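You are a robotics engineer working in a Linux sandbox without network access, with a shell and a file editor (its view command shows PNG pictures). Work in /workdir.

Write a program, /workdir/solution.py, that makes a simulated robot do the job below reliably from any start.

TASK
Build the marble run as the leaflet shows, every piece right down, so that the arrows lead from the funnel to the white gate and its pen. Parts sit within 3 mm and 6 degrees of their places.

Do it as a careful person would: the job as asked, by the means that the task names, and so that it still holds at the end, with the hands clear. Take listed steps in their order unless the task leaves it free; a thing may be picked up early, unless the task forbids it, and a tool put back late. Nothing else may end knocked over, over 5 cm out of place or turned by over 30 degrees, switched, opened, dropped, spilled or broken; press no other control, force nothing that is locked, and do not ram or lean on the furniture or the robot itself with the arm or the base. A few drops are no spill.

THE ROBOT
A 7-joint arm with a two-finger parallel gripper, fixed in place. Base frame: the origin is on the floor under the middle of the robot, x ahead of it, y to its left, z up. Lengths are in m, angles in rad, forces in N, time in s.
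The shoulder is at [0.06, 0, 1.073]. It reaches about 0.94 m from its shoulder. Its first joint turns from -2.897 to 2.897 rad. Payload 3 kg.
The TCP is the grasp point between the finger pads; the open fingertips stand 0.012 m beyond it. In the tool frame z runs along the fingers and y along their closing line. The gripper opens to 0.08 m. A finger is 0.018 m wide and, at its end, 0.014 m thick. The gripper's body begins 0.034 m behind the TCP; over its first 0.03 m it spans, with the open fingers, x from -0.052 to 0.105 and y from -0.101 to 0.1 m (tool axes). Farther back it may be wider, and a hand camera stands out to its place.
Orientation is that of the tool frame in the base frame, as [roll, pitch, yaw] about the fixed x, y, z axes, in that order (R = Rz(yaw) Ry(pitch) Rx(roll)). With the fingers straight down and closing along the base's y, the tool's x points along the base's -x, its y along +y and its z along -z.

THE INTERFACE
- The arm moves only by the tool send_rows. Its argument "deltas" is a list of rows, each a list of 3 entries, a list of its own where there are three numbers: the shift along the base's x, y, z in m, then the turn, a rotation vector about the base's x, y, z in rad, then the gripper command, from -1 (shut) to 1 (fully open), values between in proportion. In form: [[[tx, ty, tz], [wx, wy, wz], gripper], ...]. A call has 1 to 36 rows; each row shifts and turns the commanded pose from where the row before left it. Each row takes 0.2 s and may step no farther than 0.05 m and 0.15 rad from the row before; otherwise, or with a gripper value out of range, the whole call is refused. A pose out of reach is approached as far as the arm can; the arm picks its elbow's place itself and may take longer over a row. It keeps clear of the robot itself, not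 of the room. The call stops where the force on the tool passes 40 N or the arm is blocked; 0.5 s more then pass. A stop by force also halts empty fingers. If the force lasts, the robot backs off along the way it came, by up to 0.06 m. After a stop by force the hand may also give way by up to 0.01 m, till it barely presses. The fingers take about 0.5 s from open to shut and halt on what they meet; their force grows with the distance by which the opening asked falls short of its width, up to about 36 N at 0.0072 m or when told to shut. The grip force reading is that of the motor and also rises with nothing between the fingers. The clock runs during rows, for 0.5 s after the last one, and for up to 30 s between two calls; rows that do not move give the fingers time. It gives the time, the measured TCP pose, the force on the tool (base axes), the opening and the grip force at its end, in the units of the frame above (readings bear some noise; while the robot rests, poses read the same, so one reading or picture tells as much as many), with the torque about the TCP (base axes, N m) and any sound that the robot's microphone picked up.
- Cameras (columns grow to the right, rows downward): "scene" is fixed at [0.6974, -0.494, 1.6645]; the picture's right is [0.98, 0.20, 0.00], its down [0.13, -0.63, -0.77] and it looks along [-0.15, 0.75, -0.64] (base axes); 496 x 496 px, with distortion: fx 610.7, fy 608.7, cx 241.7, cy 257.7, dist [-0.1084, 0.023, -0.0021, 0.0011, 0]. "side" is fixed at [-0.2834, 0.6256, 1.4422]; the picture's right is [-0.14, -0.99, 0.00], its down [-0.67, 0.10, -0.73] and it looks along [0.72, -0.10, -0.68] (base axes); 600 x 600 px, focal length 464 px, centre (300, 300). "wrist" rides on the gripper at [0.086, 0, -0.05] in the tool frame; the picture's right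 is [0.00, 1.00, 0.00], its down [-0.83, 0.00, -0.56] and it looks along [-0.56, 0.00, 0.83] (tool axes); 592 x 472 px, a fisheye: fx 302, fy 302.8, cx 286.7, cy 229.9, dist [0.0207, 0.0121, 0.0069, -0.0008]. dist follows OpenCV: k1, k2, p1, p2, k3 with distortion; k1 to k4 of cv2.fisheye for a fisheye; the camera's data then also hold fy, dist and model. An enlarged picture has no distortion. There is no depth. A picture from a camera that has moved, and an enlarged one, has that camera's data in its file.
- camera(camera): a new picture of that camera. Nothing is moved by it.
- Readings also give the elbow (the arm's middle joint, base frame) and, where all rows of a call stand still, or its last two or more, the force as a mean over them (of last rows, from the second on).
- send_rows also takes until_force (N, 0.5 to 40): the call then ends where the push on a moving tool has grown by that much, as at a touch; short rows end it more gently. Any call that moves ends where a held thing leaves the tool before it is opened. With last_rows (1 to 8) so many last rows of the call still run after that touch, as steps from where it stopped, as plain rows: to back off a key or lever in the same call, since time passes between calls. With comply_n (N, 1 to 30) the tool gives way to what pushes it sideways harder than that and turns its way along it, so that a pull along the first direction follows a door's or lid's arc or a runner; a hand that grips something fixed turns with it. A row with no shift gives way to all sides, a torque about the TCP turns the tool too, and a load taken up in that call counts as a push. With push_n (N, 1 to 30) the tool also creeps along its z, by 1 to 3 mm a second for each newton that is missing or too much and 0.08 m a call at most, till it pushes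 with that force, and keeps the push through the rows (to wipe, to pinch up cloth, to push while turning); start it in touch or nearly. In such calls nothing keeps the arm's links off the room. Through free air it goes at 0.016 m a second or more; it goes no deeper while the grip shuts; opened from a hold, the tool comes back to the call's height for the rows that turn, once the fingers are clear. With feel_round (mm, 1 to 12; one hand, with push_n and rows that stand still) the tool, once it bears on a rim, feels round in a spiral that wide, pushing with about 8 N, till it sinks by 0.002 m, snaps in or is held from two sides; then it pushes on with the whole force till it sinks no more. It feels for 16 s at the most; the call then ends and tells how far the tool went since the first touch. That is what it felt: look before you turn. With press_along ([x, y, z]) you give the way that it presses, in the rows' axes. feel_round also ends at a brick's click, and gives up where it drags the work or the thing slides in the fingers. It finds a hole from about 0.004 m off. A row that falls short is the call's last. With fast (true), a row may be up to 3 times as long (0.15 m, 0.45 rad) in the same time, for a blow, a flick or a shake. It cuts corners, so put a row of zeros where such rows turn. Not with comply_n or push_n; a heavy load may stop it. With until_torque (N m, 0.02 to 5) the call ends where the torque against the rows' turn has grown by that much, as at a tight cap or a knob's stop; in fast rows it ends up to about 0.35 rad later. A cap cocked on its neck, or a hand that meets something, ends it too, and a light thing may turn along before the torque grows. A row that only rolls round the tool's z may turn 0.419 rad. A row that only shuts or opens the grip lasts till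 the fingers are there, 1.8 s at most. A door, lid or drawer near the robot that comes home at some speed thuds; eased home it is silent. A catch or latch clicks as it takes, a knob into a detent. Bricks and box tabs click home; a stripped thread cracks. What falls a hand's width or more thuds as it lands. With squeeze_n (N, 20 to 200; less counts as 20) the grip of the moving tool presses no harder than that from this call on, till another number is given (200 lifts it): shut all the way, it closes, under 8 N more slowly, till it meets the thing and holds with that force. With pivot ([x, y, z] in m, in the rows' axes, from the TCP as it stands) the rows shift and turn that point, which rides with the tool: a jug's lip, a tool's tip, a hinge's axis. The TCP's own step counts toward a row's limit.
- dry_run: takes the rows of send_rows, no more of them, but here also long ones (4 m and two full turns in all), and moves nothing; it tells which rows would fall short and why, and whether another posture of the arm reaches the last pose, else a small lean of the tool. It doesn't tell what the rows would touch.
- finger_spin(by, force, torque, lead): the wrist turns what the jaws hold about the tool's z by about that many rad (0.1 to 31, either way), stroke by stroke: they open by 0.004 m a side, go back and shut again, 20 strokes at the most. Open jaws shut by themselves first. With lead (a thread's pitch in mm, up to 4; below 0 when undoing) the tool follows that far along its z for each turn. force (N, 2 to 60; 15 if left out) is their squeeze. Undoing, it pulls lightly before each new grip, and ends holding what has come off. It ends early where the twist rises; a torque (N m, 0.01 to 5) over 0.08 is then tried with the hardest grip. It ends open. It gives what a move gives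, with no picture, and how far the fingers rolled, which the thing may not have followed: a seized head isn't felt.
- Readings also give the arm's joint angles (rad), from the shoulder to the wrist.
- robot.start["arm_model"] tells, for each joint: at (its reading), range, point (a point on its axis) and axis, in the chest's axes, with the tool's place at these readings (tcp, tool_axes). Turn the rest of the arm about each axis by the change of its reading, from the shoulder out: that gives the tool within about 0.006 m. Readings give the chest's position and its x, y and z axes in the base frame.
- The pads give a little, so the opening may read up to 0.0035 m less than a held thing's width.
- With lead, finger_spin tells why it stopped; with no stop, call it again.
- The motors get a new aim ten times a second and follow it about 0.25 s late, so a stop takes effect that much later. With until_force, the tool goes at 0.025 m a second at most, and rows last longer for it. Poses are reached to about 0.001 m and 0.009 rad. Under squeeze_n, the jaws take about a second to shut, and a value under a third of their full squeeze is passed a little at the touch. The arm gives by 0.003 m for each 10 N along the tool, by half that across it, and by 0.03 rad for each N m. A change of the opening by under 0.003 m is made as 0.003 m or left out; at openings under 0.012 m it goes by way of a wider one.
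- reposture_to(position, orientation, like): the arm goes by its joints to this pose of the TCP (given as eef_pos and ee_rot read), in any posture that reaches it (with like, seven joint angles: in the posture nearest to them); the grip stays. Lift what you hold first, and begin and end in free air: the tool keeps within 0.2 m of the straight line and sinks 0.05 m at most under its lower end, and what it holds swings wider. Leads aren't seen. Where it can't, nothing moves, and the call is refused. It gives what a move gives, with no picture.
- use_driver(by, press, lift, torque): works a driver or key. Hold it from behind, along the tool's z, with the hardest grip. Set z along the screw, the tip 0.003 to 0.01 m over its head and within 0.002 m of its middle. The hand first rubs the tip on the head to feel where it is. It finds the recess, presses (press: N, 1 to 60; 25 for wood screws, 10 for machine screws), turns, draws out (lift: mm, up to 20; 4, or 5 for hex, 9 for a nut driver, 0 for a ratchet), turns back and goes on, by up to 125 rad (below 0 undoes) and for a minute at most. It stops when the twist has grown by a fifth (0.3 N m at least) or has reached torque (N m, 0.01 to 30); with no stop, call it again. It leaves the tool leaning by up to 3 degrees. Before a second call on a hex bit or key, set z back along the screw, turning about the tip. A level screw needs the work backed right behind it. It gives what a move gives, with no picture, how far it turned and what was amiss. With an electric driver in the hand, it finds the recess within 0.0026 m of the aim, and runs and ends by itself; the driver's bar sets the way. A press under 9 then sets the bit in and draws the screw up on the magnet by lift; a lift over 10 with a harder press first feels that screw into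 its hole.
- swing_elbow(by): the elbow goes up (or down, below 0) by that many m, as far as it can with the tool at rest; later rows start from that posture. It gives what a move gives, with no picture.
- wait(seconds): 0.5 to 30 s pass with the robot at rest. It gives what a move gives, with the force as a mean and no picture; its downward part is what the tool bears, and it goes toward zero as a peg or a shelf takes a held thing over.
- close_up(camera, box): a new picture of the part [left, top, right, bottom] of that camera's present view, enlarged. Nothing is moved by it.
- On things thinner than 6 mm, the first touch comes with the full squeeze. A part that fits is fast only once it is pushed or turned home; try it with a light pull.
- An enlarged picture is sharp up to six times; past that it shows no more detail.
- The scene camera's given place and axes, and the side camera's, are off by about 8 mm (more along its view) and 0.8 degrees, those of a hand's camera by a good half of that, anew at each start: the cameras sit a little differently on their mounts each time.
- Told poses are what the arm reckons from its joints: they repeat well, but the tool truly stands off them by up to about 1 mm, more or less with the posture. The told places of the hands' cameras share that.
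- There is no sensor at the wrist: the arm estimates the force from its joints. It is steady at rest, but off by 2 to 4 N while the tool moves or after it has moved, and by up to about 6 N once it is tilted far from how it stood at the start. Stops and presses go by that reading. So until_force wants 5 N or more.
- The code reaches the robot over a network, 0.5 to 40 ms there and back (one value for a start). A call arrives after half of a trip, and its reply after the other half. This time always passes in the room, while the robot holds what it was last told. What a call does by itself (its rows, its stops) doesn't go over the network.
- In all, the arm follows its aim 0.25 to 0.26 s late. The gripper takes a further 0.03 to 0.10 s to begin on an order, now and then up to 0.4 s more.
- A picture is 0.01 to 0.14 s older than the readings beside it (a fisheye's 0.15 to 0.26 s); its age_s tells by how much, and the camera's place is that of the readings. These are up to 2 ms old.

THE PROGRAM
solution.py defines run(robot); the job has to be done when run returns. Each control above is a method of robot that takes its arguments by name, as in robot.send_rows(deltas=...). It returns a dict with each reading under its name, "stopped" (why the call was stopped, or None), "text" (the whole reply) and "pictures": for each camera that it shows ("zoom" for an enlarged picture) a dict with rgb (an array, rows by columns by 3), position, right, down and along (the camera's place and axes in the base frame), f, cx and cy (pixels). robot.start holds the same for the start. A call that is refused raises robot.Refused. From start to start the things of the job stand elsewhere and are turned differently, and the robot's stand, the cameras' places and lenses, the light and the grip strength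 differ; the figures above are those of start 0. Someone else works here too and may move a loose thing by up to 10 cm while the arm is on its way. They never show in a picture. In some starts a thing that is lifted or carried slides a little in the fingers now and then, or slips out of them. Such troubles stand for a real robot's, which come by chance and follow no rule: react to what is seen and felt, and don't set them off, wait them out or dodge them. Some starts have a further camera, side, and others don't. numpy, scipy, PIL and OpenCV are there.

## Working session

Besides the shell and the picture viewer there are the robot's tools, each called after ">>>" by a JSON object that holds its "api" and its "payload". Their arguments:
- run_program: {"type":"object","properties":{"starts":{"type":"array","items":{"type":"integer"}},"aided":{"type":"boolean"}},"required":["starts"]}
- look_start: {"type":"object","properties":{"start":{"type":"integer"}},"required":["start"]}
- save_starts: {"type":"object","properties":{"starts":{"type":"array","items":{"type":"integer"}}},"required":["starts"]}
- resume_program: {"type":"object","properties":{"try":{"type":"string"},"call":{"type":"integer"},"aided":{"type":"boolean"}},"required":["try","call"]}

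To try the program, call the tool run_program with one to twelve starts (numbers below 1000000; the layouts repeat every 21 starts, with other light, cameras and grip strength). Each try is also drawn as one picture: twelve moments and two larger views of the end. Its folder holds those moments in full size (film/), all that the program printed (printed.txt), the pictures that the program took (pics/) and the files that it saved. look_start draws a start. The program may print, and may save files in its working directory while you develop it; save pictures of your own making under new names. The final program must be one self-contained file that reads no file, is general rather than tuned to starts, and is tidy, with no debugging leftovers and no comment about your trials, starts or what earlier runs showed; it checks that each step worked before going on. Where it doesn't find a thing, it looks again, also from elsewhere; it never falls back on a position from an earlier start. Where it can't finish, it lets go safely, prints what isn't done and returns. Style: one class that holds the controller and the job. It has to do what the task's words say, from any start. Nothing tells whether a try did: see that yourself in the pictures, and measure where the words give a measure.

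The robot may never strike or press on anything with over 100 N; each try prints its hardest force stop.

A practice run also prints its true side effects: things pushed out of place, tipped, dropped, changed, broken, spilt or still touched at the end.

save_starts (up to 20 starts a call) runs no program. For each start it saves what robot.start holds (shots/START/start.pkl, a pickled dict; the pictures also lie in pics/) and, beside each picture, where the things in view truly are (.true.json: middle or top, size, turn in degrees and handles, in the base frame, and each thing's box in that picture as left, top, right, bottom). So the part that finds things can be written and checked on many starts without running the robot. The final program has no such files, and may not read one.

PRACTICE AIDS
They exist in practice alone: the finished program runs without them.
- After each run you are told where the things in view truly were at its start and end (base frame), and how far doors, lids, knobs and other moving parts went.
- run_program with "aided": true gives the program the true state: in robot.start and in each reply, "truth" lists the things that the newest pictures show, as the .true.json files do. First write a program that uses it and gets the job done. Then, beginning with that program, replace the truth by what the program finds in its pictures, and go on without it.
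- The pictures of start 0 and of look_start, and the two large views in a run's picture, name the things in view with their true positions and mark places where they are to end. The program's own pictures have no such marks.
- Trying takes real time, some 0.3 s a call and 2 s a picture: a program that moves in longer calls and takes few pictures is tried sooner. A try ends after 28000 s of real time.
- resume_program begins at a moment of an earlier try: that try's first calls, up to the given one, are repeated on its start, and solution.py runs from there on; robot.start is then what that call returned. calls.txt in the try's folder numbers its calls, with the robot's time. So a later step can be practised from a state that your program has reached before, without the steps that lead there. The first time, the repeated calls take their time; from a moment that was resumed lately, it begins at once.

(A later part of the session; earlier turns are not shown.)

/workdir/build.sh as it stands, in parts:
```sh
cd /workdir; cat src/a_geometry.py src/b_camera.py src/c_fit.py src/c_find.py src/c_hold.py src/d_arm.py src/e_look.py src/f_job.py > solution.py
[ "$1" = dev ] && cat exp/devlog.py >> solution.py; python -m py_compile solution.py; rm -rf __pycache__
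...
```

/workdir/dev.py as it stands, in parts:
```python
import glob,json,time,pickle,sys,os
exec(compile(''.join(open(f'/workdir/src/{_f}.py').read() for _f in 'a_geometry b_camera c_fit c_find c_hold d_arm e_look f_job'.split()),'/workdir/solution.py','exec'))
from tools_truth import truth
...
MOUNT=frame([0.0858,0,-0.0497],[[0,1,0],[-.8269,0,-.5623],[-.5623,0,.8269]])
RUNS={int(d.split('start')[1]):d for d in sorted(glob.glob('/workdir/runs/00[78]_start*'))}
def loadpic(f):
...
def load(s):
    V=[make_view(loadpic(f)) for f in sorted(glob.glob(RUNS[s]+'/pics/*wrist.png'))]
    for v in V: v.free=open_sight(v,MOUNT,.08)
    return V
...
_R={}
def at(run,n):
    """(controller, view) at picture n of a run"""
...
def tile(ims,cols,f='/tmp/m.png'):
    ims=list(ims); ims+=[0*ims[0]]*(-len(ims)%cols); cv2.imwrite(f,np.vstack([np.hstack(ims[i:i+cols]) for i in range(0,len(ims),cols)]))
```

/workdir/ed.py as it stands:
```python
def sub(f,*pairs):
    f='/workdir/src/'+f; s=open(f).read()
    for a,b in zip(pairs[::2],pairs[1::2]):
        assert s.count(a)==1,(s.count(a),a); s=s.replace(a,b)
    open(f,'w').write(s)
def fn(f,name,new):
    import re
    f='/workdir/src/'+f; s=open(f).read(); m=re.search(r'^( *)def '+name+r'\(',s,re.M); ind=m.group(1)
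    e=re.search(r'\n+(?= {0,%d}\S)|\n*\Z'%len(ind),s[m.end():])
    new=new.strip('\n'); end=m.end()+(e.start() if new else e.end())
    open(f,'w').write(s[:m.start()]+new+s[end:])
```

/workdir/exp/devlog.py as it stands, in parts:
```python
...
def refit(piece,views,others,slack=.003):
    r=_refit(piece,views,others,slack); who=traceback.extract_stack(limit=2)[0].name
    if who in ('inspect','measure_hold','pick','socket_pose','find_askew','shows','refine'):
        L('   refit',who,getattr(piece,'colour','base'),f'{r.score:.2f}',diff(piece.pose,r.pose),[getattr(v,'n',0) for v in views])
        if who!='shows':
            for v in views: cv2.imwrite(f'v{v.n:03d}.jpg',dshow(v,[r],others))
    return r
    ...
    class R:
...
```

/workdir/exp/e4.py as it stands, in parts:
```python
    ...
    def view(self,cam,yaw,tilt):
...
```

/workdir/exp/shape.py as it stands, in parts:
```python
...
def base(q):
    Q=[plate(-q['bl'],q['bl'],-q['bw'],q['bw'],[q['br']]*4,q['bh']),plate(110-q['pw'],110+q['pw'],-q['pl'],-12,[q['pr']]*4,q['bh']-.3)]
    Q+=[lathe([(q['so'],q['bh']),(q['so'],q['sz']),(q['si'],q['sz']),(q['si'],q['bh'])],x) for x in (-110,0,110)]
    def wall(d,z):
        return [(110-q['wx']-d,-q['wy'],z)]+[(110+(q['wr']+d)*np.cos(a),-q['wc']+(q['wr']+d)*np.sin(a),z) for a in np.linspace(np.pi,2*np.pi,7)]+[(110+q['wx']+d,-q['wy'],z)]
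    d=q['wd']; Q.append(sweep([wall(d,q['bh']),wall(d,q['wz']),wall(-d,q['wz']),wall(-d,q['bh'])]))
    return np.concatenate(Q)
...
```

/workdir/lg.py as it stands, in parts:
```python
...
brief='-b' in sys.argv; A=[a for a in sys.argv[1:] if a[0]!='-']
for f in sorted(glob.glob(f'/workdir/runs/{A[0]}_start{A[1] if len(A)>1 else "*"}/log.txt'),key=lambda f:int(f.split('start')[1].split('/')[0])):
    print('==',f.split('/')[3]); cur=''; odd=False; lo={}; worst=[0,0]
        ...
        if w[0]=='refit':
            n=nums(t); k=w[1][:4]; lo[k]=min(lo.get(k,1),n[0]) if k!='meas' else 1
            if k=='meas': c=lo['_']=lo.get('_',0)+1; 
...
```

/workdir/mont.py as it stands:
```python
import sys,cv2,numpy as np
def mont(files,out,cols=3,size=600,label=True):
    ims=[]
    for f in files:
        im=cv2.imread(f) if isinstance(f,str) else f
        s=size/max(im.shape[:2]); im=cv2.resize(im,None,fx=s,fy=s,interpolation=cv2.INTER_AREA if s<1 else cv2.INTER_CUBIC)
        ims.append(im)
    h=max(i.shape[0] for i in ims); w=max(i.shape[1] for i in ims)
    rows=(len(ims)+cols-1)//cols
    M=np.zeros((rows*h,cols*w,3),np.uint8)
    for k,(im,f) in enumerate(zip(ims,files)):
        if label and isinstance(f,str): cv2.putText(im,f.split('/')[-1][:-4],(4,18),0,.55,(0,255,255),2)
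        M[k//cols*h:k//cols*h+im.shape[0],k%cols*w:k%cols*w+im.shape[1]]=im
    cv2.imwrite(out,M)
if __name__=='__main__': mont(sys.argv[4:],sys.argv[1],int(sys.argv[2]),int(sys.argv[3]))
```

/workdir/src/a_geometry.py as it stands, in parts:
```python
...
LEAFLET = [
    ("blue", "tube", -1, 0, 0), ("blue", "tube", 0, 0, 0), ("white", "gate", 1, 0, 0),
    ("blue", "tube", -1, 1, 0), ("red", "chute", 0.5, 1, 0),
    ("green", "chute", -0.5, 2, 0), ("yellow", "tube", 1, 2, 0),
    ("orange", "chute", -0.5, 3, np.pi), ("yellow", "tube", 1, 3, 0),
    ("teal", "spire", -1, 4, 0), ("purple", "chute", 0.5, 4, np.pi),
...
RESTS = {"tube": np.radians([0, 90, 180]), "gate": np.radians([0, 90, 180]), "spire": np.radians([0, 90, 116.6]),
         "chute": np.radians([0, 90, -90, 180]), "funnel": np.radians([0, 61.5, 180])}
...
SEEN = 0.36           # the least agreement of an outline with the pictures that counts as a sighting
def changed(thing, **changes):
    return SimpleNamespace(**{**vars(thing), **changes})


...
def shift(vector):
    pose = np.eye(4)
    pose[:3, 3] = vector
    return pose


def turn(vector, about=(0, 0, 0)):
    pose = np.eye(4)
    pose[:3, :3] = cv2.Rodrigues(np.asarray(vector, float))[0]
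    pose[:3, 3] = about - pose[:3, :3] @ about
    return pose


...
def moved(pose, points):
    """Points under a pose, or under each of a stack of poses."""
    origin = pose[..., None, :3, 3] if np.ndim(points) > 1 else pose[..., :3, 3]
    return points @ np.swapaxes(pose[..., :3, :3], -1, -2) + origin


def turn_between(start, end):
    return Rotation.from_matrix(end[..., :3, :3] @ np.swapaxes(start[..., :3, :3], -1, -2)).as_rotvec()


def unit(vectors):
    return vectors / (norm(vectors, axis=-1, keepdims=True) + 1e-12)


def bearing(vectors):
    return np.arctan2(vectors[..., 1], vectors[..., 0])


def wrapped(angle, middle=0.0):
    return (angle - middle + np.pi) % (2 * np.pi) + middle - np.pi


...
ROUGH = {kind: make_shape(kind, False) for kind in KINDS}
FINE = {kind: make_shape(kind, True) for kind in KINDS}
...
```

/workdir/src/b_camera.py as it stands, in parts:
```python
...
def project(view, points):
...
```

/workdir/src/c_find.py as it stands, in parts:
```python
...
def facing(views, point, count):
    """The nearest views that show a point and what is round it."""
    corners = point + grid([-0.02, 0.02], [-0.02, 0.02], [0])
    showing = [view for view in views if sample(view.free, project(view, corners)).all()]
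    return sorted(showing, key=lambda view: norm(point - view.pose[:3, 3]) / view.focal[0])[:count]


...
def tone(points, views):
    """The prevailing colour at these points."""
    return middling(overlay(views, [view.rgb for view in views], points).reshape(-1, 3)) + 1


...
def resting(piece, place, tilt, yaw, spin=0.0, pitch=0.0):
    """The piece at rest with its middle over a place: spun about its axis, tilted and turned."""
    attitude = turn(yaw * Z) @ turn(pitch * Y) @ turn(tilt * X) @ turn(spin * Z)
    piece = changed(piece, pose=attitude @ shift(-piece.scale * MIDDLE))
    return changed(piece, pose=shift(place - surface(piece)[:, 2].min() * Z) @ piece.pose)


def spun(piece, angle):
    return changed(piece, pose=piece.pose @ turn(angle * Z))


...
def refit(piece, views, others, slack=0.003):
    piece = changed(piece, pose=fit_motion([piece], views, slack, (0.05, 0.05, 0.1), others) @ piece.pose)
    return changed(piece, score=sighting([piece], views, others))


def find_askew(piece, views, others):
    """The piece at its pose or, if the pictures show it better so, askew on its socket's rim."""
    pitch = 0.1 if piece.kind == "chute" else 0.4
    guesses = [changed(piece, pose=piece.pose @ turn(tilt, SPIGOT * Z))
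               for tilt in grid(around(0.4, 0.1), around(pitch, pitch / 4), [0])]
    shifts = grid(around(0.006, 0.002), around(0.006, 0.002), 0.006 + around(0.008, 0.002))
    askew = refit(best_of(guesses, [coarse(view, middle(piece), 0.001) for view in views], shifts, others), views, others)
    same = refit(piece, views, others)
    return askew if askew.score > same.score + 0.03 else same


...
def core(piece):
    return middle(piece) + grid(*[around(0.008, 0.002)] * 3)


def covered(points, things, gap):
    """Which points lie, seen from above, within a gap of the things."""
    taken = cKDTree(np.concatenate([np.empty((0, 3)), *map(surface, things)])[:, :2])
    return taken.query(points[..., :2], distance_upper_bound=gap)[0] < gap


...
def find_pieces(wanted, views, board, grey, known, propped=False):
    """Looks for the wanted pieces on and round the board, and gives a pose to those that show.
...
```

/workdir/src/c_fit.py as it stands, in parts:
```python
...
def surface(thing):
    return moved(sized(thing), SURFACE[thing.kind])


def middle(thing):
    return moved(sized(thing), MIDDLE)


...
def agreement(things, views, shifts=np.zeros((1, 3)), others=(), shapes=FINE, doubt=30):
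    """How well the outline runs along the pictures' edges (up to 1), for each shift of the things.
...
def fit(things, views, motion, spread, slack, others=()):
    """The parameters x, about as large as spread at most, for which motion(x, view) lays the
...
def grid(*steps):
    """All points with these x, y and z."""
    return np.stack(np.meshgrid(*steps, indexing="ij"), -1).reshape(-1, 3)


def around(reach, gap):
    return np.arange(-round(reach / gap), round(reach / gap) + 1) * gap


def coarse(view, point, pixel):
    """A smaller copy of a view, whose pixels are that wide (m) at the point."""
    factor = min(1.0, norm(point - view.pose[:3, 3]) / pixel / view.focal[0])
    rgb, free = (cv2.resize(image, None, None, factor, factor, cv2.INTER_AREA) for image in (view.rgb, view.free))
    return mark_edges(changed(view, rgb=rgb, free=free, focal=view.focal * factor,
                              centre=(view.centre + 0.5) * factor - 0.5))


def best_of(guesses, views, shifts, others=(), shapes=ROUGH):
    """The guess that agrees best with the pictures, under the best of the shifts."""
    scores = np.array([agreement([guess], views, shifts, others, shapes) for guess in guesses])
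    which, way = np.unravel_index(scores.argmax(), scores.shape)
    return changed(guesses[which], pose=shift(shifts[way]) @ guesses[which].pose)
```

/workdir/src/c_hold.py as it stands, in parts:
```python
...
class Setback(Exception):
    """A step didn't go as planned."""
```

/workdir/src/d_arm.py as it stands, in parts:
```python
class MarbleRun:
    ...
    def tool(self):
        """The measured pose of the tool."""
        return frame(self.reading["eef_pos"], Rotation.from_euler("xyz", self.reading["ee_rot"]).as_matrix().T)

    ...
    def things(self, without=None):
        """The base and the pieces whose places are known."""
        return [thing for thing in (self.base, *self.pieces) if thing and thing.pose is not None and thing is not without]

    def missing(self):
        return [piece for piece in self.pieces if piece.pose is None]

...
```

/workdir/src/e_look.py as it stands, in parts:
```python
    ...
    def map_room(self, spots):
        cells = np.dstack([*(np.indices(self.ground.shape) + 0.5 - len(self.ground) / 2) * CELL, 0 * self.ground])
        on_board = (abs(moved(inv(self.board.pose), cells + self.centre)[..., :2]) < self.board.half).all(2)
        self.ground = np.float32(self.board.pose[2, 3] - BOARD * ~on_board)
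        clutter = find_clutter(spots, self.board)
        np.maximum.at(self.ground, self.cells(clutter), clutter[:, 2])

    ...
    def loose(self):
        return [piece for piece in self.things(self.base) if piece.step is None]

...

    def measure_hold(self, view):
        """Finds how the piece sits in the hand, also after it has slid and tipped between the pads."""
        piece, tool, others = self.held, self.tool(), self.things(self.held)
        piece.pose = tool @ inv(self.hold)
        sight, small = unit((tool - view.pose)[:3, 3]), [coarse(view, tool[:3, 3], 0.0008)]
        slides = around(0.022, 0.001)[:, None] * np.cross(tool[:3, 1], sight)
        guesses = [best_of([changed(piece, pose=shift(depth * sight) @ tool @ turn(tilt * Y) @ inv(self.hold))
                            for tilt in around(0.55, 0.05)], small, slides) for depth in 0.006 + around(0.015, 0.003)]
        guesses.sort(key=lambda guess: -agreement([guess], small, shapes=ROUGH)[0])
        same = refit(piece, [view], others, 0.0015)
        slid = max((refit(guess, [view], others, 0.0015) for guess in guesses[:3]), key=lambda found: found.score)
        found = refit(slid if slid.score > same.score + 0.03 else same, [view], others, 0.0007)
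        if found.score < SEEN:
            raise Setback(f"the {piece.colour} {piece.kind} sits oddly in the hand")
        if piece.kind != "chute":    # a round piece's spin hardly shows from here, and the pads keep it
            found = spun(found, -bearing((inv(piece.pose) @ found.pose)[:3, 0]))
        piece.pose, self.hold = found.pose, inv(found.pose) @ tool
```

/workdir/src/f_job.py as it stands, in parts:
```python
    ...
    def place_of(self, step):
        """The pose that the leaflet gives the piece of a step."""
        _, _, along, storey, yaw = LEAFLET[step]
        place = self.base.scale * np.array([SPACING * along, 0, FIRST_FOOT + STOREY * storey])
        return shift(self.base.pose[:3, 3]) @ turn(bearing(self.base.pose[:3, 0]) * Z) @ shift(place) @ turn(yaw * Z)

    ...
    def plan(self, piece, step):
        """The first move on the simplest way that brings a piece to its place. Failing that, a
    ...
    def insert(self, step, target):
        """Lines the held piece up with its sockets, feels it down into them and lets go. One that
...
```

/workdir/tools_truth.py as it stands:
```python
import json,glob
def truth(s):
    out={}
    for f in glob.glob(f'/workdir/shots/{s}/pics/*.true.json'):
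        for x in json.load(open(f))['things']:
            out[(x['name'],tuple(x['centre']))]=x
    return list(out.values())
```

View /tmp/m.png

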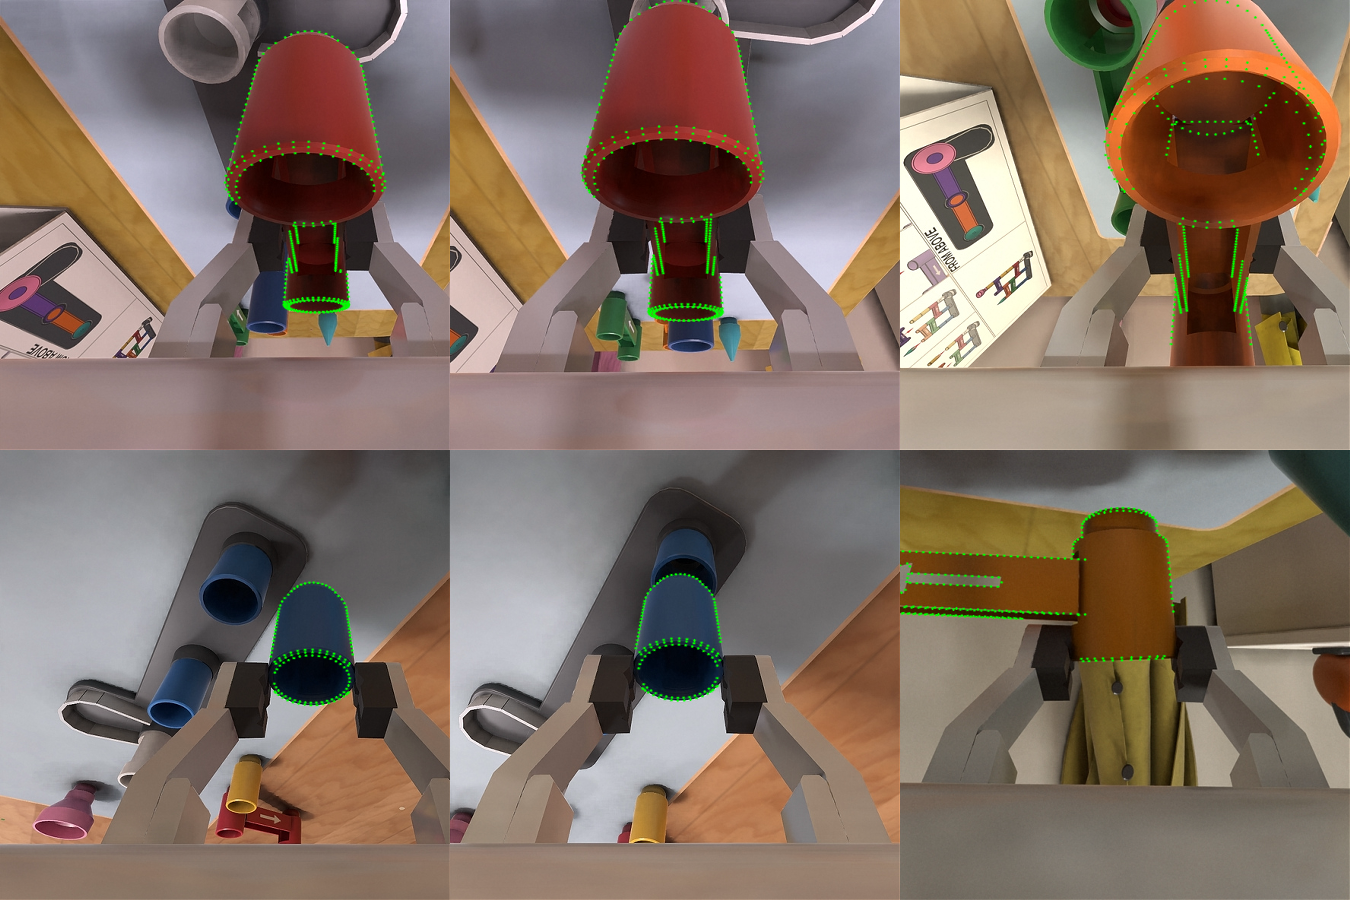

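```bash
cd /workdir && python - <<'E'
from ed import *
sub('e_look.py',"slides = around(0.022, 0.001)[:, None] * np.cross(tool[:3, 1], sight)",
"slides = grid(around(0.022, 0.0007), around(0.001, 0.0005), [0]) @ [np.cross(tool[:3, 1], sight), tool[:3, 1], sight]",
"around(0.55, 0.05)], small, slides) for depth in 0.006 + around(0.015, 0.003)]","around(0.56, 0.04)], small, slides) for depth in 0.006 + around(0.016, 0.002)]")
E
cat > exp/h2.py <<'E'
import sys,re; sys.path.insert(0,'/workdir')
import dev; from dev import *
_r=dev.refit; S=[]
def rf(*a): r=_r(*a); S.append(round(r.score,2)); return r
dev.refit=rf
ims=[]; A=[]
for d in sorted(glob.glob('/workdir/runs/'+sys.argv[1]+'_*')):
    run=d.split('/')[-1]; old={}
    for l in open(d+'/log.txt'):
        if 'refit measure_hold' in l: old[int(l[l.rindex('[')+1:-2])]=float(l.split()[4])
    for n in old:
        s,v=at(run,n); h=s.hold; S.clear()
        try: s.measure_hold(v)
        except Setback as e: print(e)
        dd=inv(h)@s.hold; A.append(S[-1])
        if S[-1]<.6 or abs(S[-1]-old[n])>.08: print(run,n,s.held.colour,old[n],np.array(S),(dd[:3,3]*1e3).round(1),np.degrees(turn_between(np.eye(4),dd)).round(1))
    dev._R.clear()
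print(len(A),np.percentile(A,[1,5,50]))
E
export OMP_NUM_THREADS=1 OPENBLAS_NUM_THREADS=1; python exp/h2.py 026 > /tmp/a.txt & python exp/h2.py 024 > /tmp/b.txt; wait; cat /tmp/a.txt /tmp/b.txt
```

```text
026_start111 24 blue 0.72 [0.74 0.73 0.73 0.84 0.83] [-0.3  0.4  0. ] [-0.1 -0.1  0. ]
026_start111 119 yellow 0.65 [0.66 0.6  0.75 0.66 0.75] [-1.7  0.2  0.3] [-0.2  1.8 -0. ]
026_start112 176 yellow 0.65 [0.65 0.75 0.65 0.66 0.74] [ 0.2  0.2 -0.5] [0.1 0.1 0. ]
026_start113 23 blue 0.78 [0.69 0.68 0.68 0.68 0.68] [ 1.6 -0.9 -1. ] [-0.5 -1.8 -0.1]
026_start117 50 white 0.63 [0.63 0.63 0.63 0.78 0.78] [-0.4 -0.2 -0.4] [-0.1  0.  -0. ]
026_start117 83 red 0.35 [0.37 0.66 0.61 0.52 0.66] [ 0.   0.4 -9.4] [ 0.3 -6.4 -0.2]
026_start117 84 red 0.38 [0.39 0.66 0.66 0.41 0.66] [-0.8  0.  -8.9] [ 0.4 -6.6 -0. ]
026_start19 56 blue 0.81 [0.72 0.73 0.73 0.73 0.71] [ 0.6 -0.1 -0.7] [ 0.1 -0.9 -0. ]
026_start19 100 orange 0.32 [0.33 0.39 0.53 0.35 0.52] [-0.1 -1.4  0. ] [-2.2  0.9  0.4]
026_start19 101 orange 0.46 [0.44 0.39 0.76 0.4  0.76] [-0.4 -0.2  3.1] [-3.1  1.8 -0.4]
190 [0.636 0.68  0.775]
024_start0 23 blue 0.74 [0.73 0.77 0.82 0.7  0.83] [ 0.3  0.2 -0.5] [ 0.  -0.3 -0. ]
024_start0 163 yellow 0.66 [0.79 0.66 0.68 0.65 0.79] [-0.  -0.4  0.4] [ 0. -0.  0.]
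024_start11 23 blue 0.81 [0.73 0.74 0.74 0.74 0.73] [ 0.3  0.3 -0.5] [ 0.1 -1.7 -0. ]
024_start11 64 white 0.54 [0.56 0.56 0.56 0.56 0.56] [-1.   0.4 -1.4] [ 0.8 -0.7 -0.9]
024_start11 81 blue 0.77 [0.77 0.77 0.77 0.89 0.89] [-0.1 -0.5 -0.4] [-0.   0.2  0. ]
024_start11 164 purple 0.6 [0.58 0.79 0.42 0.2  0.79] [ 0.4 -0.4 -0.8] [-0.2  0.2  0.1]
024_start13 61 blue 0.71 [0.74 0.69 0.72 0.81 0.82] [-0.7 -0.3  0.3] [-0.   1.7  0. ]
024_start13 71 white 0.43 [0.39 0.53 0.53 0.52 0.52] [ 10.9  -0.2 -10. ] [ 0.  -4.2  0.3]
024_start17 23 blue 0.79 [0.77 0.88 0.88 0.89 0.89] [ 0.4  0.  -0.6] [-0.   0.3  0. ]
024_start20 113 yellow 0.62 [0.63 0.63 0.63 0.75 0.75] [ 0.4 -0.  -0. ] [0.9 2.3 0.1]
024_start20 179 pink 0.56 [0.56 0.56 0.56 0.57 0.56] [ 0.4  0.4 -0.3] [ 0.2 -0.1  0. ]
024_start20 180 pink 0.6 [0.59 0.59 0.59 0.59 0.59] [ 0.1 -0.3  0.1] [ 0.1 -0.   0. ]
024_start3 64 blue 0.66 [0.65 0.85 0.65 0.66 0.86] [ 0.   0.3 -0.5] [0.1 0.2 0. ]
024_start3 103 yellow 0.83 [0.69 0.69 0.69 0.7  0.69] [ 1.  -0.  -0.2] [-0.5 -1.4  0. ]
024_start9 150 yellow 0.61 [0.71 0.71 0.71 0.71 0.71] [0.3 0.3 0. ] [ 0.2  0.7 -0.2]
024_start9 201 teal 0.55 [0.56 0.52 0.56 0.56 0.57] [ 0.4 -0.6  0.2] [ 0.1  0.3 -0.2]
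245 [0.564 0.65  0.78 ]
```

```bash
cd /workdir && python - <<'E'
from ed import *
sub('c_find.py','''def find_askew(''','''def polish(piece, views, others):
    """A last, fine fit. It begins with a search, as edges close together are easily mistaken."""
    tilts = around(2, 1) * (0.006 if piece.kind == "chute" else 0.015)
    guesses = [changed(piece, pose=turn(tilt, middle(piece)) @ piece.pose) for tilt in grid(tilts, tilts, [0])]
    return refit(best_of(guesses, views, grid(*[around(0.0009, 0.0003)] * 3), others, FINE), views, others, 0.0003)


def find_askew(''')
sub('e_look.py',"found = refit(slid if slid.score > same.score + 0.03 else same, [view], others, 0.0007)","found = polish(slid if slid.score > same.score + 0.03 else same, [view], others)")
E
cat > exp/h3.py <<'E'
import sys,re; sys.path.insert(0,'/workdir')
import dev; from dev import *
P=dev.polish; out={0:[],1:[]}; sc={0:[],1:[]}; T=0
for d in sorted(glob.glob('/workdir/runs/'+sys.argv[1]+'_*')):
    run=d.split('/')[-1]; old={}
    for l in open(d+'/log.txt'):
        if 'refit measure_hold' in l: old[int(l[l.rindex('[')+1:-2])]=float(l.split()[4])
    for n in old:
        if n+1 not in old: continue
        for m in (0,1):
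            def pl(p,v,o):
                r=P(p,v,o) if m else refit(p,v,o,.0007); sc[m].append(r.score); return r
            dev.polish=pl; s0=at(run,n)[0]; R=[]
            for k in (n,n+1):
                s,v=at(run,k); s.hold=s0.hold@turn(np.random.normal(0,.01,3))@shift(np.random.normal(0,.0005,3)); t=time.time(); s.measure_hold(v); T=max(T,time.time()-t); R.append(s.hold)
            out[m].append(norm((R[0]@inv(R[1]))[:2,3])*1e3)
            if m and (out[m][-1]>.6 or min(sc[1][-2:])<.6): print(run,n,s.held.colour,np.array(sc[0][-2:]),np.array(sc[1][-2:]),round(out[0][-1],2),round(out[1][-1],2))
    dev._R.clear()
for m in (0,1): print(len(out[m]),np.percentile(out[m],[50,80,90,97]),np.percentile(sc[m],[1,5,25,50]),T)
E
export OMP_NUM_THREADS=1 OPENBLAS_NUM_THREADS=1; python exp/h3.py 026 > /tmp/a.txt 2>&1 & python exp/h3.py 023 > /tmp/b.txt 2>&1; wait; cat /tmp/a.txt /tmp/b.txt
```

```text
026_start111 23 blue [0.79 0.74] [0.793 0.843] 0.74 0.75
026_start111 118 yellow [0.683 0.753] [0.796 0.743] 0.53 0.71
026_start112 34 blue [0.747 0.706] [0.812 0.788] 0.91 0.86
026_start112 110 yellow [0.773 0.761] [0.827 0.801] 0.13 0.69
026_start112 143 yellow [0.658 0.839] [0.785 0.838] 0.83 1.0
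026_start112 154 teal [0.867 0.894] [0.883 0.895] 0.75 0.81
026_start112 176 yellow [0.735 0.782] [0.738 0.773] 0.69 0.65
026_start113 23 blue [0.699 0.778] [0.786 0.783] 1.02 0.92
026_start113 34 blue [0.814 0.828] [0.81  0.828] 0.75 0.62
026_start113 75 red [0.788 0.812] [0.364 0.811] 0.42 4.72
026_start113 119 yellow [0.78  0.806] [0.778 0.805] 0.34 0.64
026_start113 136 teal [0.603 0.643] [0.617 0.642] 0.15 0.97
026_start113 158 yellow [0.807 0.812] [0.803 0.8  ] 0.47 0.95
026_start117 34 blue [0.734 0.775] [0.741 0.781] 0.27 0.6
026_start121 23 blue [0.775 0.735] [0.871 0.852] 0.67 0.71
026_start121 56 blue [0.701 0.728] [0.794 0.823] 0.74 0.83
026_start121 73 red [0.796 0.807] [0.75  0.806] 0.45 1.07
026_start19 78 green [0.768 0.759] [0.768 0.507] 0.41 2.43
026_start19 100 orange [0.736 0.758] [0.736 0.44 ] 0.27 3.68
026_start19 144 yellow [0.729 0.815] [0.73  0.817] 0.64 0.65
91 [0.356 0.568 0.694 0.853] [0.616 0.679 0.734 0.774] 0.8690826892852783
91 [0.415 0.619 0.826 1.481] [0.495 0.678 0.755 0.801] 0.8690826892852783
023_start10 106 orange [0.752 0.755] [0.752 0.59 ] 0.5 1.18
023_start15 56 blue [0.788 0.772] [0.784 0.767] 0.58 0.65
023_start15 95 yellow [0.832 0.745] [0.827 0.826] 0.73 0.71
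023_start5 34 blue [0.876 0.86 ] [0.873 0.856] 0.81 0.92
023_start5 68 blue [0.769 0.683] [0.773 0.786] 0.9 0.75
023_start5 107 yellow [0.761 0.777] [0.757 0.779] 0.64 0.66
023_start5 140 teal [0.85 0.83] [0.852 0.825] 0.73 0.84
023_start5 174 yellow [0.678 0.692] [0.738 0.8  ] 1.33 0.8
52 [0.371 0.578 0.728 0.856] [0.603 0.643 0.716 0.764] 0.8544728755950928
52 [0.352 0.544 0.708 0.879] [0.602 0.655 0.741 0.781] 0.8544728755950928
```

```bash
cd /workdir && cat > exp/h4.py <<'E'
import sys,re; sys.path.insert(0,'/workdir')
import dev; from dev import *
def mh(self,view,pix,K,fine,slack):
    piece, tool, others = self.held, self.tool(), self.things(self.held)
    piece.pose = tool @ inv(self.hold)
    sight, small = unit((tool - view.pose)[:3, 3]), [coarse(view, tool[:3, 3], pix)]
    slides = grid(around(0.022, 0.0007), around(0.001, 0.0005), [0]) @ [np.cross(tool[:3, 1], sight), tool[:3, 1], sight]
    guesses = [best_of([changed(piece, pose=shift(depth * sight) @ tool @ turn(tilt * Y) @ inv(self.hold))
                        for tilt in around(0.56, 0.04)], small, slides) for depth in 0.006 + around(0.016, 0.002)]
    guesses.sort(key=lambda guess: -agreement([guess], small, shapes=ROUGH)[0])
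    G=[piece]+guesses[:K]
    if fine: G=[refit(g,small,others,.002) for g in G]
    return polish(max((refit(g, [view], others, slack) for g in G), key=lambda found: found.score),[view],others)
V=[(.0008,3,0,.0015),(.0008,3,1,.0007),(.0015,3,0,.0015),(.0015,3,1,.0007),(.0015,6,1,.0007),(.0025,3,1,.001)]
R=[]; rng=np.random.default_rng(0)
for d in sorted(glob.glob('/workdir/runs/'+sys.argv[1]+'_*')):
    run=d.split('/')[-1]; old={}
    for l in open(d+'/log.txt'):
        if 'refit measure_hold' in l: old[int(l[l.rindex('[')+1:-2])]=float(l.split()[4])
    for n in old:
        if n+1 not in old or old[n]<.5: continue
        s,v=at(run,n)
        if s.held.kind=='tube' and rng.random()<.6: continue
        s.hold=s.hold@turn(rng.normal(0,(.015,.1,.01)))@shift(rng.normal(0,(.002,.0005,.001))-rng.uniform(0,.01)*Z)
        R.append([s.held.kind=='chute']+[mh(s,v,*a).score for a in V])
    dev._R.clear()
R=np.array(R)
for c in (1,0):
    r=R[R[:,0]==c,1:]; print(c,len(r),(r<r.max(1)[:,None]-.08).sum(0),(r<r.max(1)[:,None]-.2).sum(0),r.mean(0),r.max(1).min())
E
export OMP_NUM_THREADS=1 OPENBLAS_NUM_THREADS=1; python exp/h4.py 026 > /tmp/a.txt 2>&1 & python exp/h4.py 024 > /tmp/b.txt 2>&1; wait; cat /tmp/a.txt /tmp/b.txt
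```

```text
1 28 [1 1 2 1 1 4] [1 1 1 1 1 0] [0.735 0.732 0.73  0.731 0.734 0.72 ] 0.4799540308582698
0 38 [0 0 1 1 1 2] [0 0 0 0 0 1] [0.787 0.786 0.781 0.783 0.782 0.77 ] 0.6187974704469148
1 32 [3 2 1 0 0 5] [2 2 0 0 0 3] [0.748 0.749 0.758 0.764 0.764 0.721] 0.6556635805161185
0 45 [ 0  0  4  4  4 12] [0 0 3 3 3 9] [0.784 0.783 0.766 0.765 0.766 0.71 ] 0.5596289203749829
```

```bash
cd /workdir && python - <<'E'
from ed import *
sub('c_fit.py',"return changed(guesses[which], pose=shift(shifts[way]) @ guesses[which].pose)","return changed(guesses[which], pose=shift(shifts[way]) @ guesses[which].pose, score=scores.max())")
sub('c_find.py','''def find_askew(''','''def find_slid(piece, tool, view, others):
    """A held piece at its pose or, if the picture shows it better so, slid and tipped between the pads."""
    sight, across, fits = unit((tool - view.pose)[:3, 3]), tool[:3, 1], []
    slides = grid(around(0.022, 0.0007), around(0.001, 0.0005), [0]) @ [np.cross(across, sight), across, sight]
    tipped = [turn(tilt * across, tool[:3, 3]) @ piece.pose for tilt in around(0.56, 0.04)]
    for pixel in (0.0008, 0.0015):
        small = [coarse(view, tool[:3, 3], pixel)]
        guesses = [best_of([changed(piece, pose=shift(depth * sight) @ pose) for pose in tipped], small, slides)
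                   for depth in 0.006 + around(0.016, 0.002)]
        guesses.sort(key=lambda guess: -guess.score)
        fits += [refit(refit(guess, small, others, 0.002), [view], others, 0.0007) for guess in guesses[:3]]
    slid, same = max(fits, key=lambda found: found.score), refit(piece, [view], others, 0.0015)
    return polish(slid if slid.score > same.score + 0.03 else same, [view], others)


def find_askew(''')
fn('e_look.py','measure_hold','''
    def measure_hold(self, view):
        """Finds how the piece sits in the hand."""
        piece, tool = self.held, self.tool()
        piece.pose = tool @ inv(self.hold)
        found = find_slid(piece, tool, view, self.things(piece))
        if found.score < SEEN:
            raise Setback(f"the {piece.colour} {piece.kind} sits oddly in the hand")
        if piece.kind != "chute":    # a round piece's spin hardly shows from here, and the pads keep it
            found = spun(found, -bearing((inv(piece.pose) @ found.pose)[:3, 0]))
        piece.pose, self.hold = found.pose, inv(found.pose) @ tool
''')
sub('../exp/devlog.py',"'measure_hold','pick'","'polish','pick'")
sub('../lg.py',"if k!='meas' else 1","")
E
cat exp/p2.py; for r in runs/024_start{9,11,13} runs/026_start{117,121}; do grep -h -B12 "t in the hand" $r/log.txt | grep "PLAN\|in the hand" | cut -c1-110; grep -h -A40 "t in the hand" $r/log.txt | grep -m9 "PLAN" | cut -c1-70 | sed 's/^/      -> /'; done
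```

```text
# offline planning for every resting attitude of every kind, at random free places
exec(open('/workdir/dev.py').read())
R=pickle.load(open('/tmp/base.pkl','rb')); W=pickle.load(open('/tmp/pieces.pkl','rb'))
def one(s):
    st=pickle.load(open(f'/workdir/shots/{s}/start.pkl','rb')); m=MarbleRun(SimpleNamespace(start=st)); m.reading=dict(st)
    M,P,m.board,m.base=R[s]; m.pieces=W[s]; m.map_room(P); out=[]; rng=np.random.default_rng(s)
    for p in m.pieces: p.step=None; p.tries=0
    for k in range(13):
        p=[p for p in m.pieces if p.colour==LEAFLET[k][0] and p.step is None][0]
        if k in (2,7,8,9,12):
            for tilt in RESTS[p.kind][1:]:
                while True:
                    spot=moved(m.board.pose,np.r_[rng.uniform(-1,1,2)*m.board.half,0]); q=resting(p,spot,tilt,rng.uniform(0,7),0 if p.kind=='chute' else rng.uniform(0,7))
                    if not covered(surface(q),m.things(p),.02).any(): break
                p.pose=q.pose; seq=f'{p.kind}{np.degrees(tilt):.0f}'
                for n in range(6):
                    mv=m.plan(p,k)
                    if not mv: seq+='>NONE'; break
                    p.pose=mv.target; seq+='>'+('F%.0f'%np.degrees(norm(lean_and_yaw(mv.target@mv.hold)[0])) if mv.final else '%.0f'%np.degrees(np.arccos(mv.target[2,2].clip(-1,1))))
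                    if mv.final: break
                out.append(seq)
        p.pose=m.place_of(k); p.step=k
    print(s,round(m.base.scale,2),*out,flush=True)
from multiprocessing import Pool
Pool(2).map(one,[int(a) for a in sys.argv[1:]] or sorted(W),1)
[473] PLAN 5 green chute (687.5 212.2 773.1) tilt 0 final hold (0.3 -0.0 25.3) leans (5.0 5.0) clock 453.6
[486] SETBACK the green chute isn't in the hand pic 83 travel>follow>check_grip
[587] PLAN 6 yellow tube (513.5 51.6 773.1) tilt 0 final hold (0.5 0.0 38.1) leans (9.9 10.0) clock 585.9
[606] SETBACK the yellow tube isn't in the hand pic 107 travel>follow>check_grip
[660] PLAN 6 yellow tube (519.1 121.9 764.9) tilt 90 final hold (0.2 6.1 38.6) leans (29.8 60.0) clock 664.1
[685] SETBACK the yellow tube isn't in the hand pic 120 travel>follow>check_grip
[1467] PLAN 12 pink funnel (623.1 97.1 773.2) tilt 0 final hold (0.3 -0.1 43.4) leans (4.7 5.0) clock 1366.9
[1492] SETBACK the pink funnel isn't in the hand pic 233 travel>follow>check_grip
      -> [532] PLAN 5 green chute (684.8 212.0 773.1) tilt 0 final hold (0.3 -0
      -> [660] PLAN 6 yellow tube (519.1 121.9 764.9) tilt 90 final hold (0.2 6
      -> [760] PLAN 6 yellow tube (594.4 136.7 764.2) tilt 90 park(686.4 237.2 
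      -> [830] PLAN 6 yellow tube (684.1 212.0 764.8) tilt 90 park(602.4 -0.6 7
      -> [1558] PLAN 12 pink funnel (623.3 96.4 773.0) tilt 0 final hold (0.0 0
[256] PLAN 2 white gate (519.8 -238.1 750.7) tilt 91 park(587.4 -48.7 741.6) hold (-1.4 -2.2 32.0) leans (31.1
[276] SETBACK the white gate isn't in the hand pic 44 travel>follow>check_grip
[1191] PLAN 12 pink funnel (667.0 -303.3 763.9) tilt 0 final hold (0.0 0.0 38.2) leans (0.3 0.0) clock 1070.8
[1220] SETBACK the pink funnel isn't in the hand pic 185 travel>follow>check_grip
      -> [343] PLAN 2 white gate (603.0 -18.7 757.1) tilt 90 park(586.8 -5.8 75
      -> [386] PLAN 2 white gate (571.5 10.8 757.1) tilt 90 park(606.6 -227.7 7
      -> [1365] PLAN 12 pink funnel (695.0 -250.3 764.2) tilt 0 final hold (0.1
[163] PLAN 0 blue tube (242.0 494.6 778.5) tilt 0 final hold (0.2 0.2 35.4) leans (4.9 5.0) clock 135.1
[176] SETBACK the blue tube isn't in the hand pic 22 travel>follow>check_grip
[273] PLAN 1 blue tube (234.0 388.7 778.7) tilt 0 final hold (0.4 0.4 35.4) leans (10.0 10.0) clock 266.9
[287] SETBACK the blue tube isn't in the hand pic 46 travel>follow>check_grip
[1711] PLAN 11 yellow tube (121.5 520.5 770.5) tilt 90 park(121.3 521.1 754.5) hold (-0.0 1.7 34.9) leans (54.
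[1733] SETBACK the yellow tube isn't in the hand pic 285 travel>follow>check_grip
      -> [223] PLAN 0 blue tube (312.2 483.2 778.4) tilt 0 final hold (-0.0 0.3
      -> [342] PLAN 1 blue tube (108.0 508.5 778.0) tilt 0 final hold (0.1 0.2 
      -> [1790] PLAN 11 yellow tube (117.2 510.9 770.8) tilt 91 park(121.3 521.
      -> [1850] PLAN 11 yellow tube (121.7 521.3 778.3) tilt 0 final hold (-0.2
[990] PLAN 11 yellow tube (642.5 158.0 766.3) tilt 0 final hold (0.0 0.0 33.8) leans (0.2 0.0) clock 989.9
[1014] SETBACK the yellow tube isn't in the hand pic 174 travel>follow>check_grip
[1161] PLAN 12 pink funnel (656.3 268.3 766.7) tilt 0 final hold (0.0 0.0 38.4) leans (0.1 0.0) clock 1156.6
[1187] SETBACK the pink funnel isn't in the hand pic 206 travel>follow>check_grip
      -> [1079] PLAN 11 yellow tube (637.4 181.2 766.4) tilt 0 final hold (0.0 
      -> [1161] PLAN 12 pink funnel (656.3 268.3 766.7) tilt 0 final hold (0.0 
      -> [1249] PLAN 12 pink funnel (592.4 352.8 766.4) tilt 0 final hold (-0.0
[625] PLAN 8 yellow tube (593.0 107.7 767.5) tilt 0 final hold (0.2 0.1 38.4) leans (4.9 5.0) clock 651.6
[642] SETBACK the yellow tube isn't in the hand pic 116 travel>follow>check_grip
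[691] PLAN 8 yellow tube (588.1 143.7 767.5) tilt 0 final hold (0.3 0.0 38.4) leans (5.0 5.0) clock 729.9
[706] SETBACK the yellow tube isn't in the hand pic 129 travel>follow>check_grip
      -> [691] PLAN 8 yellow tube (588.1 143.7 767.5) tilt 0 final hold (0.3 0.
      -> [779] PLAN 8 yellow tube (568.4 176.4 773.1) tilt 0 final hold (0.3 -0
```

```bash
cd /workdir && cat > exp/p3.py <<'E'
# offline planning for pieces fallen near the run
exec(open('/workdir/dev.py').read())
R=pickle.load(open('/tmp/base.pkl','rb')); W=pickle.load(open('/tmp/pieces.pkl','rb'))
def one(s):
    st=pickle.load(open(f'/workdir/shots/{s}/start.pkl','rb')); m=MarbleRun(SimpleNamespace(start=st)); m.reading=dict(st)
    M,P,m.board,m.base=R[s]; m.pieces=W[s]; m.map_room(P); out=[]; rng=np.random.default_rng(s)
    for p in m.pieces: p.step=None; p.tries=0
    for k in range(13):
        p=[p for p in m.pieces if p.colour==LEAFLET[k][0] and p.step is None][0]
        keep=[(q,q.pose) for q in m.loose()]
        for q,_ in keep: q.pose=None
        if k in (3,5,7,8,9,10,11,12):
            for tilt in list(RESTS[p.kind])+([np.pi/2]*2 if p.kind=='tube' else []):
                while True:
                    loc=rng.uniform(-1,1,2)*(.2,.13); spot=moved(m.base.pose,np.r_[loc,0]); q=resting(p,spot,tilt,rng.uniform(0,7),0 if p.kind=='chute' else rng.uniform(0,7))
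                    if not covered(surface(q),m.things(p),.002).any(): break
                p.pose=q.pose; seq=''
                for n in range(5):
                    mv=m.plan(p,k)
                    if not mv: seq='NONE'; break
                    p.pose=mv.target
                    if mv.final: seq='ok'; break
                out.append((p.kind,round(np.degrees(tilt)),seq,k,s,(loc*1e3).round().tolist(),round(np.degrees(wrapped(2*bearing((inv(m.base.pose)@q.pose)[:3,0]))/2))))
        for q,x in keep: q.pose=x
        p.pose=m.place_of(k); p.step=k
    return out
from multiprocessing import Pool
O=sum(Pool(2).map(one,sorted(W)[:int(sys.argv[1])],1),[])
for key in sorted({o[:2] for o in O}):
    o=[x for x in O if x[:2]==key]; print(key,len(o),Counter(x[2] for x in o),[x[3:] for x in o if x[2]!='ok'][:3])
E
export OMP_NUM_THREADS=1 OPENBLAS_NUM_THREADS=1; time timeout 560 python exp/p3.py 10
```

```text
real	9m20.009s
user	0m0.507s
sys	0m0.048s
```

```bash
cd /workdir && pkill -f p3.py; sed -i 's/if k in (3,5,7,8,9,10,11,12)/if k in (7,8,9,12)/' exp/p3.py; export OMP_NUM_THREADS=1 OPENBLAS_NUM_THREADS=1; (time python exp/p3.py 12) > /tmp/p3.txt 2>&1 &
cd /workdir; grep -n "PLAN\|TRUE\|SETBACK" runs/025_start7/log.txt | head -24 | cut -c1-130; grep -h "refit inspect white" runs/025_start7/log.txt | head -8
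```

```text
7:[153] PLAN 0 blue tube (293.8 296.8 770.3) tilt 0 final hold (0.2 0.8 35.3) leans (15.1 15.0) clock 132.9
32:[207] PLAN 1 blue tube (586.3 386.1 770.5) tilt 0 final hold (-0.1 -0.3 35.4) leans (4.7 5.0) clock 190.6
59:[271] PLAN 2 white gate (458.5 85.4 770.3) tilt 0 final hold (0.5 0.6 35.3) leans (15.0 15.0) clock 262.8
69:[294] SETBACK the white gate isn't in the hand pic 48 travel>follow>check_grip
86:[348] TRUE [('white', [0.602, 0.175, 0.762], 90, -137.0)]
87:[348] SETBACK no white gate was found pic 56 run>build>advance
104:[419] SETBACK the white gate isn't where it was pic 72 build>advance>inspect
121:[489] SETBACK the white gate isn't where it was pic 88 build>advance>inspect
138:[558] PLAN none 2 white
150:[591] SETBACK the purple chute isn't in the hand pic 109 travel>follow>check_grip
169:[654] PLAN none 2 white
194:[716] PLAN 2 white gate (606.4 176.3 762.9) tilt 90 park(495.9 69.0 762.3) hold (-0.1 -3.0 32.9) leans (9.6 10.0) clock 780.2
212:[758] PLAN 2 white gate (516.5 59.3 763.2) tilt 90 park(517.7 60.0 746.8) hold (-0.1 -1.9 34.7) leans (50.2 40.0) clock 827.3
231:[808] PLAN 2 white gate (517.4 60.1 770.1) tilt 0 final hold (0.8 -0.2 35.3) leans (15.2 15.0) clock 875.2
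240:[827] SETBACK the white gate isn't in the hand pic 148 travel>follow>check_grip
258:[895] PLAN 2 white gate (616.7 191.8 762.5) tilt 88 park(642.9 164.6 762.3) hold (0.1 -3.0 32.4) leans (2.2 0.0) clock 966.4
260:[904] SETBACK the white gate isn't where it was pic 161 build>advance>pick
281:[958] PLAN 2 white gate (631.8 262.2 762.8) tilt 90 park(642.9 164.6 762.4) hold (0.3 -7.0 10.2) leans (5.2 5.0) clock 1050.3
301:[995] PLAN 2 white gate (630.8 178.8 762.6) tilt 90 park(517.7 60.0 746.8) hold (0.1 -2.1 34.5) leans (44.8 45.0) clock 1096.0
320:[1038] PLAN 2 white gate (518.5 60.7 770.5) tilt 0 final hold (0.5 0.1 35.3) leans (10.1 10.0) clock 1144.2
346:[1099] PLAN 3 blue tube (231.8 659.4 764.6) tilt 1 final hold (0.0 0.0 35.4) leans (0.6 0.0) clock 1203.6
373:[1158] PLAN 4 red chute (715.4 220.1 770.0) tilt 0 final hold (0.0 0.0 23.6) leans (0.1 0.0) clock 1261.0
386:[1181] SETBACK the red chute isn't in the hand pic 213 insert>follow>check_grip
400:[1238] TRUE [('red', [0.557, 0.312, 0.789], 88, -52.0)]
[257]    refit inspect white 0.65 (0.5 0.2 0.2)(0.8 0.5 8.2) [41, 43]
[419]    refit inspect white 0.07 (-4.2 -4.7 4.5)(-4.2 10.0 -2.4) [70, 72]
[488]    refit inspect white 0.08 (1.5 1.5 0.1)(1.0 -5.3 -2.8) [86, 88]
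[557]    refit inspect white 0.63 (0.2 0.3 -0.5)(-7.5 8.4 -0.4) [102, 104]
[653]    refit inspect white 0.54 (1.8 1.6 -0.6)(4.4 -4.6 0.2) [123, 125]
[713]    refit inspect white 0.72 (0.4 -0.2 0.5)(0.8 -1.7 0.3) [133, 135]
[756]    refit inspect white 0.65 (-0.6 -0.7 0.8)(1.9 -0.4 -0.3) [139, 141]
[807]    refit inspect white 0.75 (-0.9 -0.1 -0.3)(-0.1 -0.2 -0.1) [145, 147]
```

```bash
cd /workdir && cat > exp/r1.py <<'E'
import sys; sys.path.insert(0,'/workdir')
import dev; from dev import *
run=sys.argv[1]; a,b=int(sys.argv[2]),int(sys.argv[3]); T=np.array([float(x) for x in sys.argv[4:7]])
V=[at(run,n)[1] for n in range(a,b+1)]; s=at(run,b)[0]; s.base.colour='grey'
print([p.colour for p in s.missing()],s.grey)
R=dev.recognise
def rec(piece,spot,*a):
    f=R(piece,spot,*a); sh=facing(V,middle(f),7)
    if f.score>.3 or norm((spot-T)[:2])<.03: print(spot[:2],middle(f),round(f.score,2),len(sh),np.median([tone(core(f),[v]) for v in sh],0)/s.grey if sh else '')
    return f
dev.recognise=rec
M=s.missing(); find_pieces(M,V,s.board,s.grey,s.things(),len(sys.argv)>7); print([(p.colour,p.pose is not None and middle(p)) for p in M])
ims=[]
for v in facing(V,T,8):
    c=project(v,T); k=3; A=np.array([[k,0,150-k*c[0]],[0,k,150-k*c[1]]]); ims.append(cv2.warpAffine(v.rgb[...,::-1],A,(300,300),flags=cv2.INTER_CUBIC))
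tile(ims,4)
E
export OMP_NUM_THREADS=1 OPENBLAS_NUM_THREADS=1; python exp/r1.py 025_start7 49 56 .602 .175 .762
```

```text
['white'] [67. 71. 64.]
[0.601 0.172] [0.604 0.174 0.763] 0.44 5 [1.254 1.239 1.172]
[0.616 0.158] [0.604 0.174 0.763] 0.44 5 [1.254 1.239 1.172]
[0.585 0.185] [0.604 0.174 0.763] 0.44 5 [1.254 1.239 1.188]
[0.413 0.875] [0.41  0.856 0.76 ] 0.31 3 [1.94  1.732 1.5  ]
[0.58  0.166] [0.597 0.181 0.763] 0.29 5 [2.03  1.93  1.938]
[0.604 0.194] [0.62  0.203 0.769] 0.55 5 [0.97  0.718 1.219]
[0.705 0.141] [0.72  0.166 0.769] 0.62 5 [1.537 0.451 0.344]
[0.619 0.181] [0.604 0.174 0.763] 0.44 5 [1.254 1.239 1.172]
[('white', False)]
```

View /tmp/m.png

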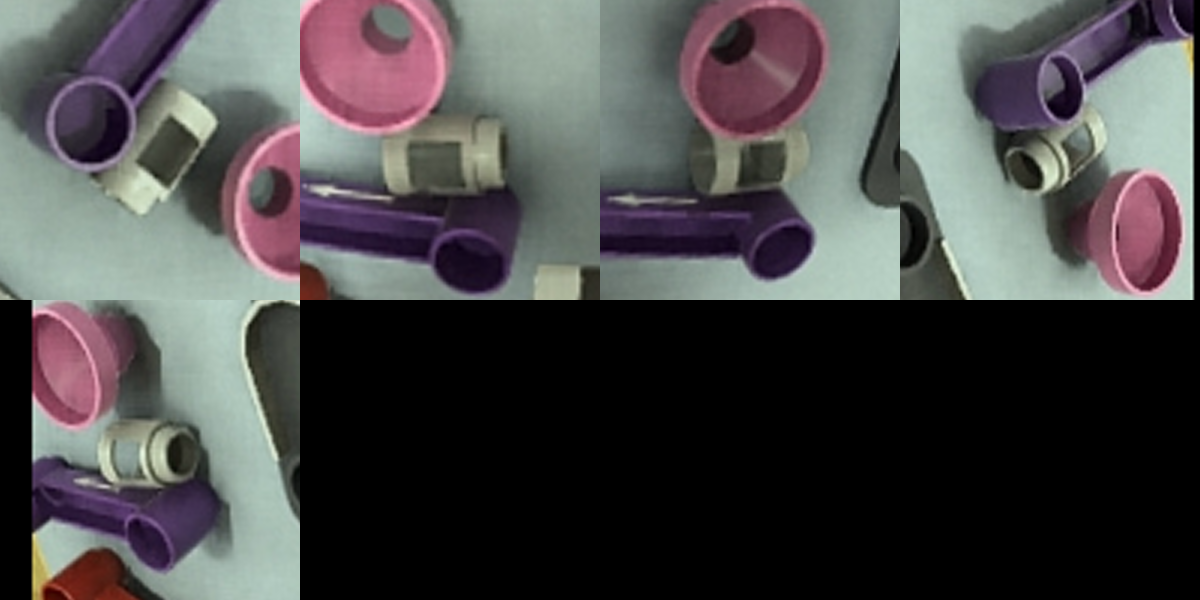

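```bash
sleep 400; cat /tmp/p3.txt; ps aux | grep p3.py | head -3
```

```text
('chute', -90) 12 Counter({'ok': 11, 'NONE': 1}) [(7, 11, [121.0, 96.0], -44)]
('chute', 0) 12 Counter({'ok': 12}) []
('chute', 90) 12 Counter({'ok': 11, 'NONE': 1}) [(7, 10, [183.0, 85.0], -47)]
('chute', 180) 12 Counter({'ok': 9, '': 3}) [(7, 0, [-130.0, 94.0], -47), (7, 10, [-138.0, -65.0], -14), (7, 11, [-113.0, -121.0], -16)]
('funnel', 0) 12 Counter({'ok': 11, 'NONE': 1}) [(12, 11, [115.0, 103.0], 43)]
('funnel', 62) 12 Counter({'ok': 6, 'NONE': 6}) [(12, 3, [67.0, 100.0], -59), (12, 4, [54.0, 70.0], 49), (12, 5, [-49.0, 78.0], -69)]
('funnel', 180) 12 Counter({'ok': 12}) []
('spire', 0) 12 Counter({'ok': 11, 'NONE': 1}) [(9, 13, [62.0, -88.0], 86)]
('spire', 90) 12 Counter({'ok': 7, 'NONE': 5}) [(9, 0, [52.0, 111.0], -88), (9, 1, [-102.0, 70.0], -51), (9, 4, [-48.0, 62.0], -58)]
('spire', 117) 12 Counter({'ok': 8, 'NONE': 4}) [(9, 0, [180.0, -10.0], 30), (9, 3, [-67.0, -79.0], -50), (9, 10, [-162.0, 54.0], -53)]
('tube', 0) 12 Counter({'ok': 12}) []
('tube', 90) 36 Counter({'ok': 28, 'NONE': 8}) [(8, 0, [-164.0, 21.0], 40), (8, 3, [-3.0, 91.0], 71), (8, 3, [164.0, -28.0], 3)]
('tube', 180) 12 Counter({'ok': 11, '': 1}) [(8, 0, [-66.0, -91.0], -43)]

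real	5m27.487s
user	10m32.792s
sys	0m6.510s
agent     6841  0.0  0.0   4320  2664 ?        S    15:21   0:00 grep p3.py
```

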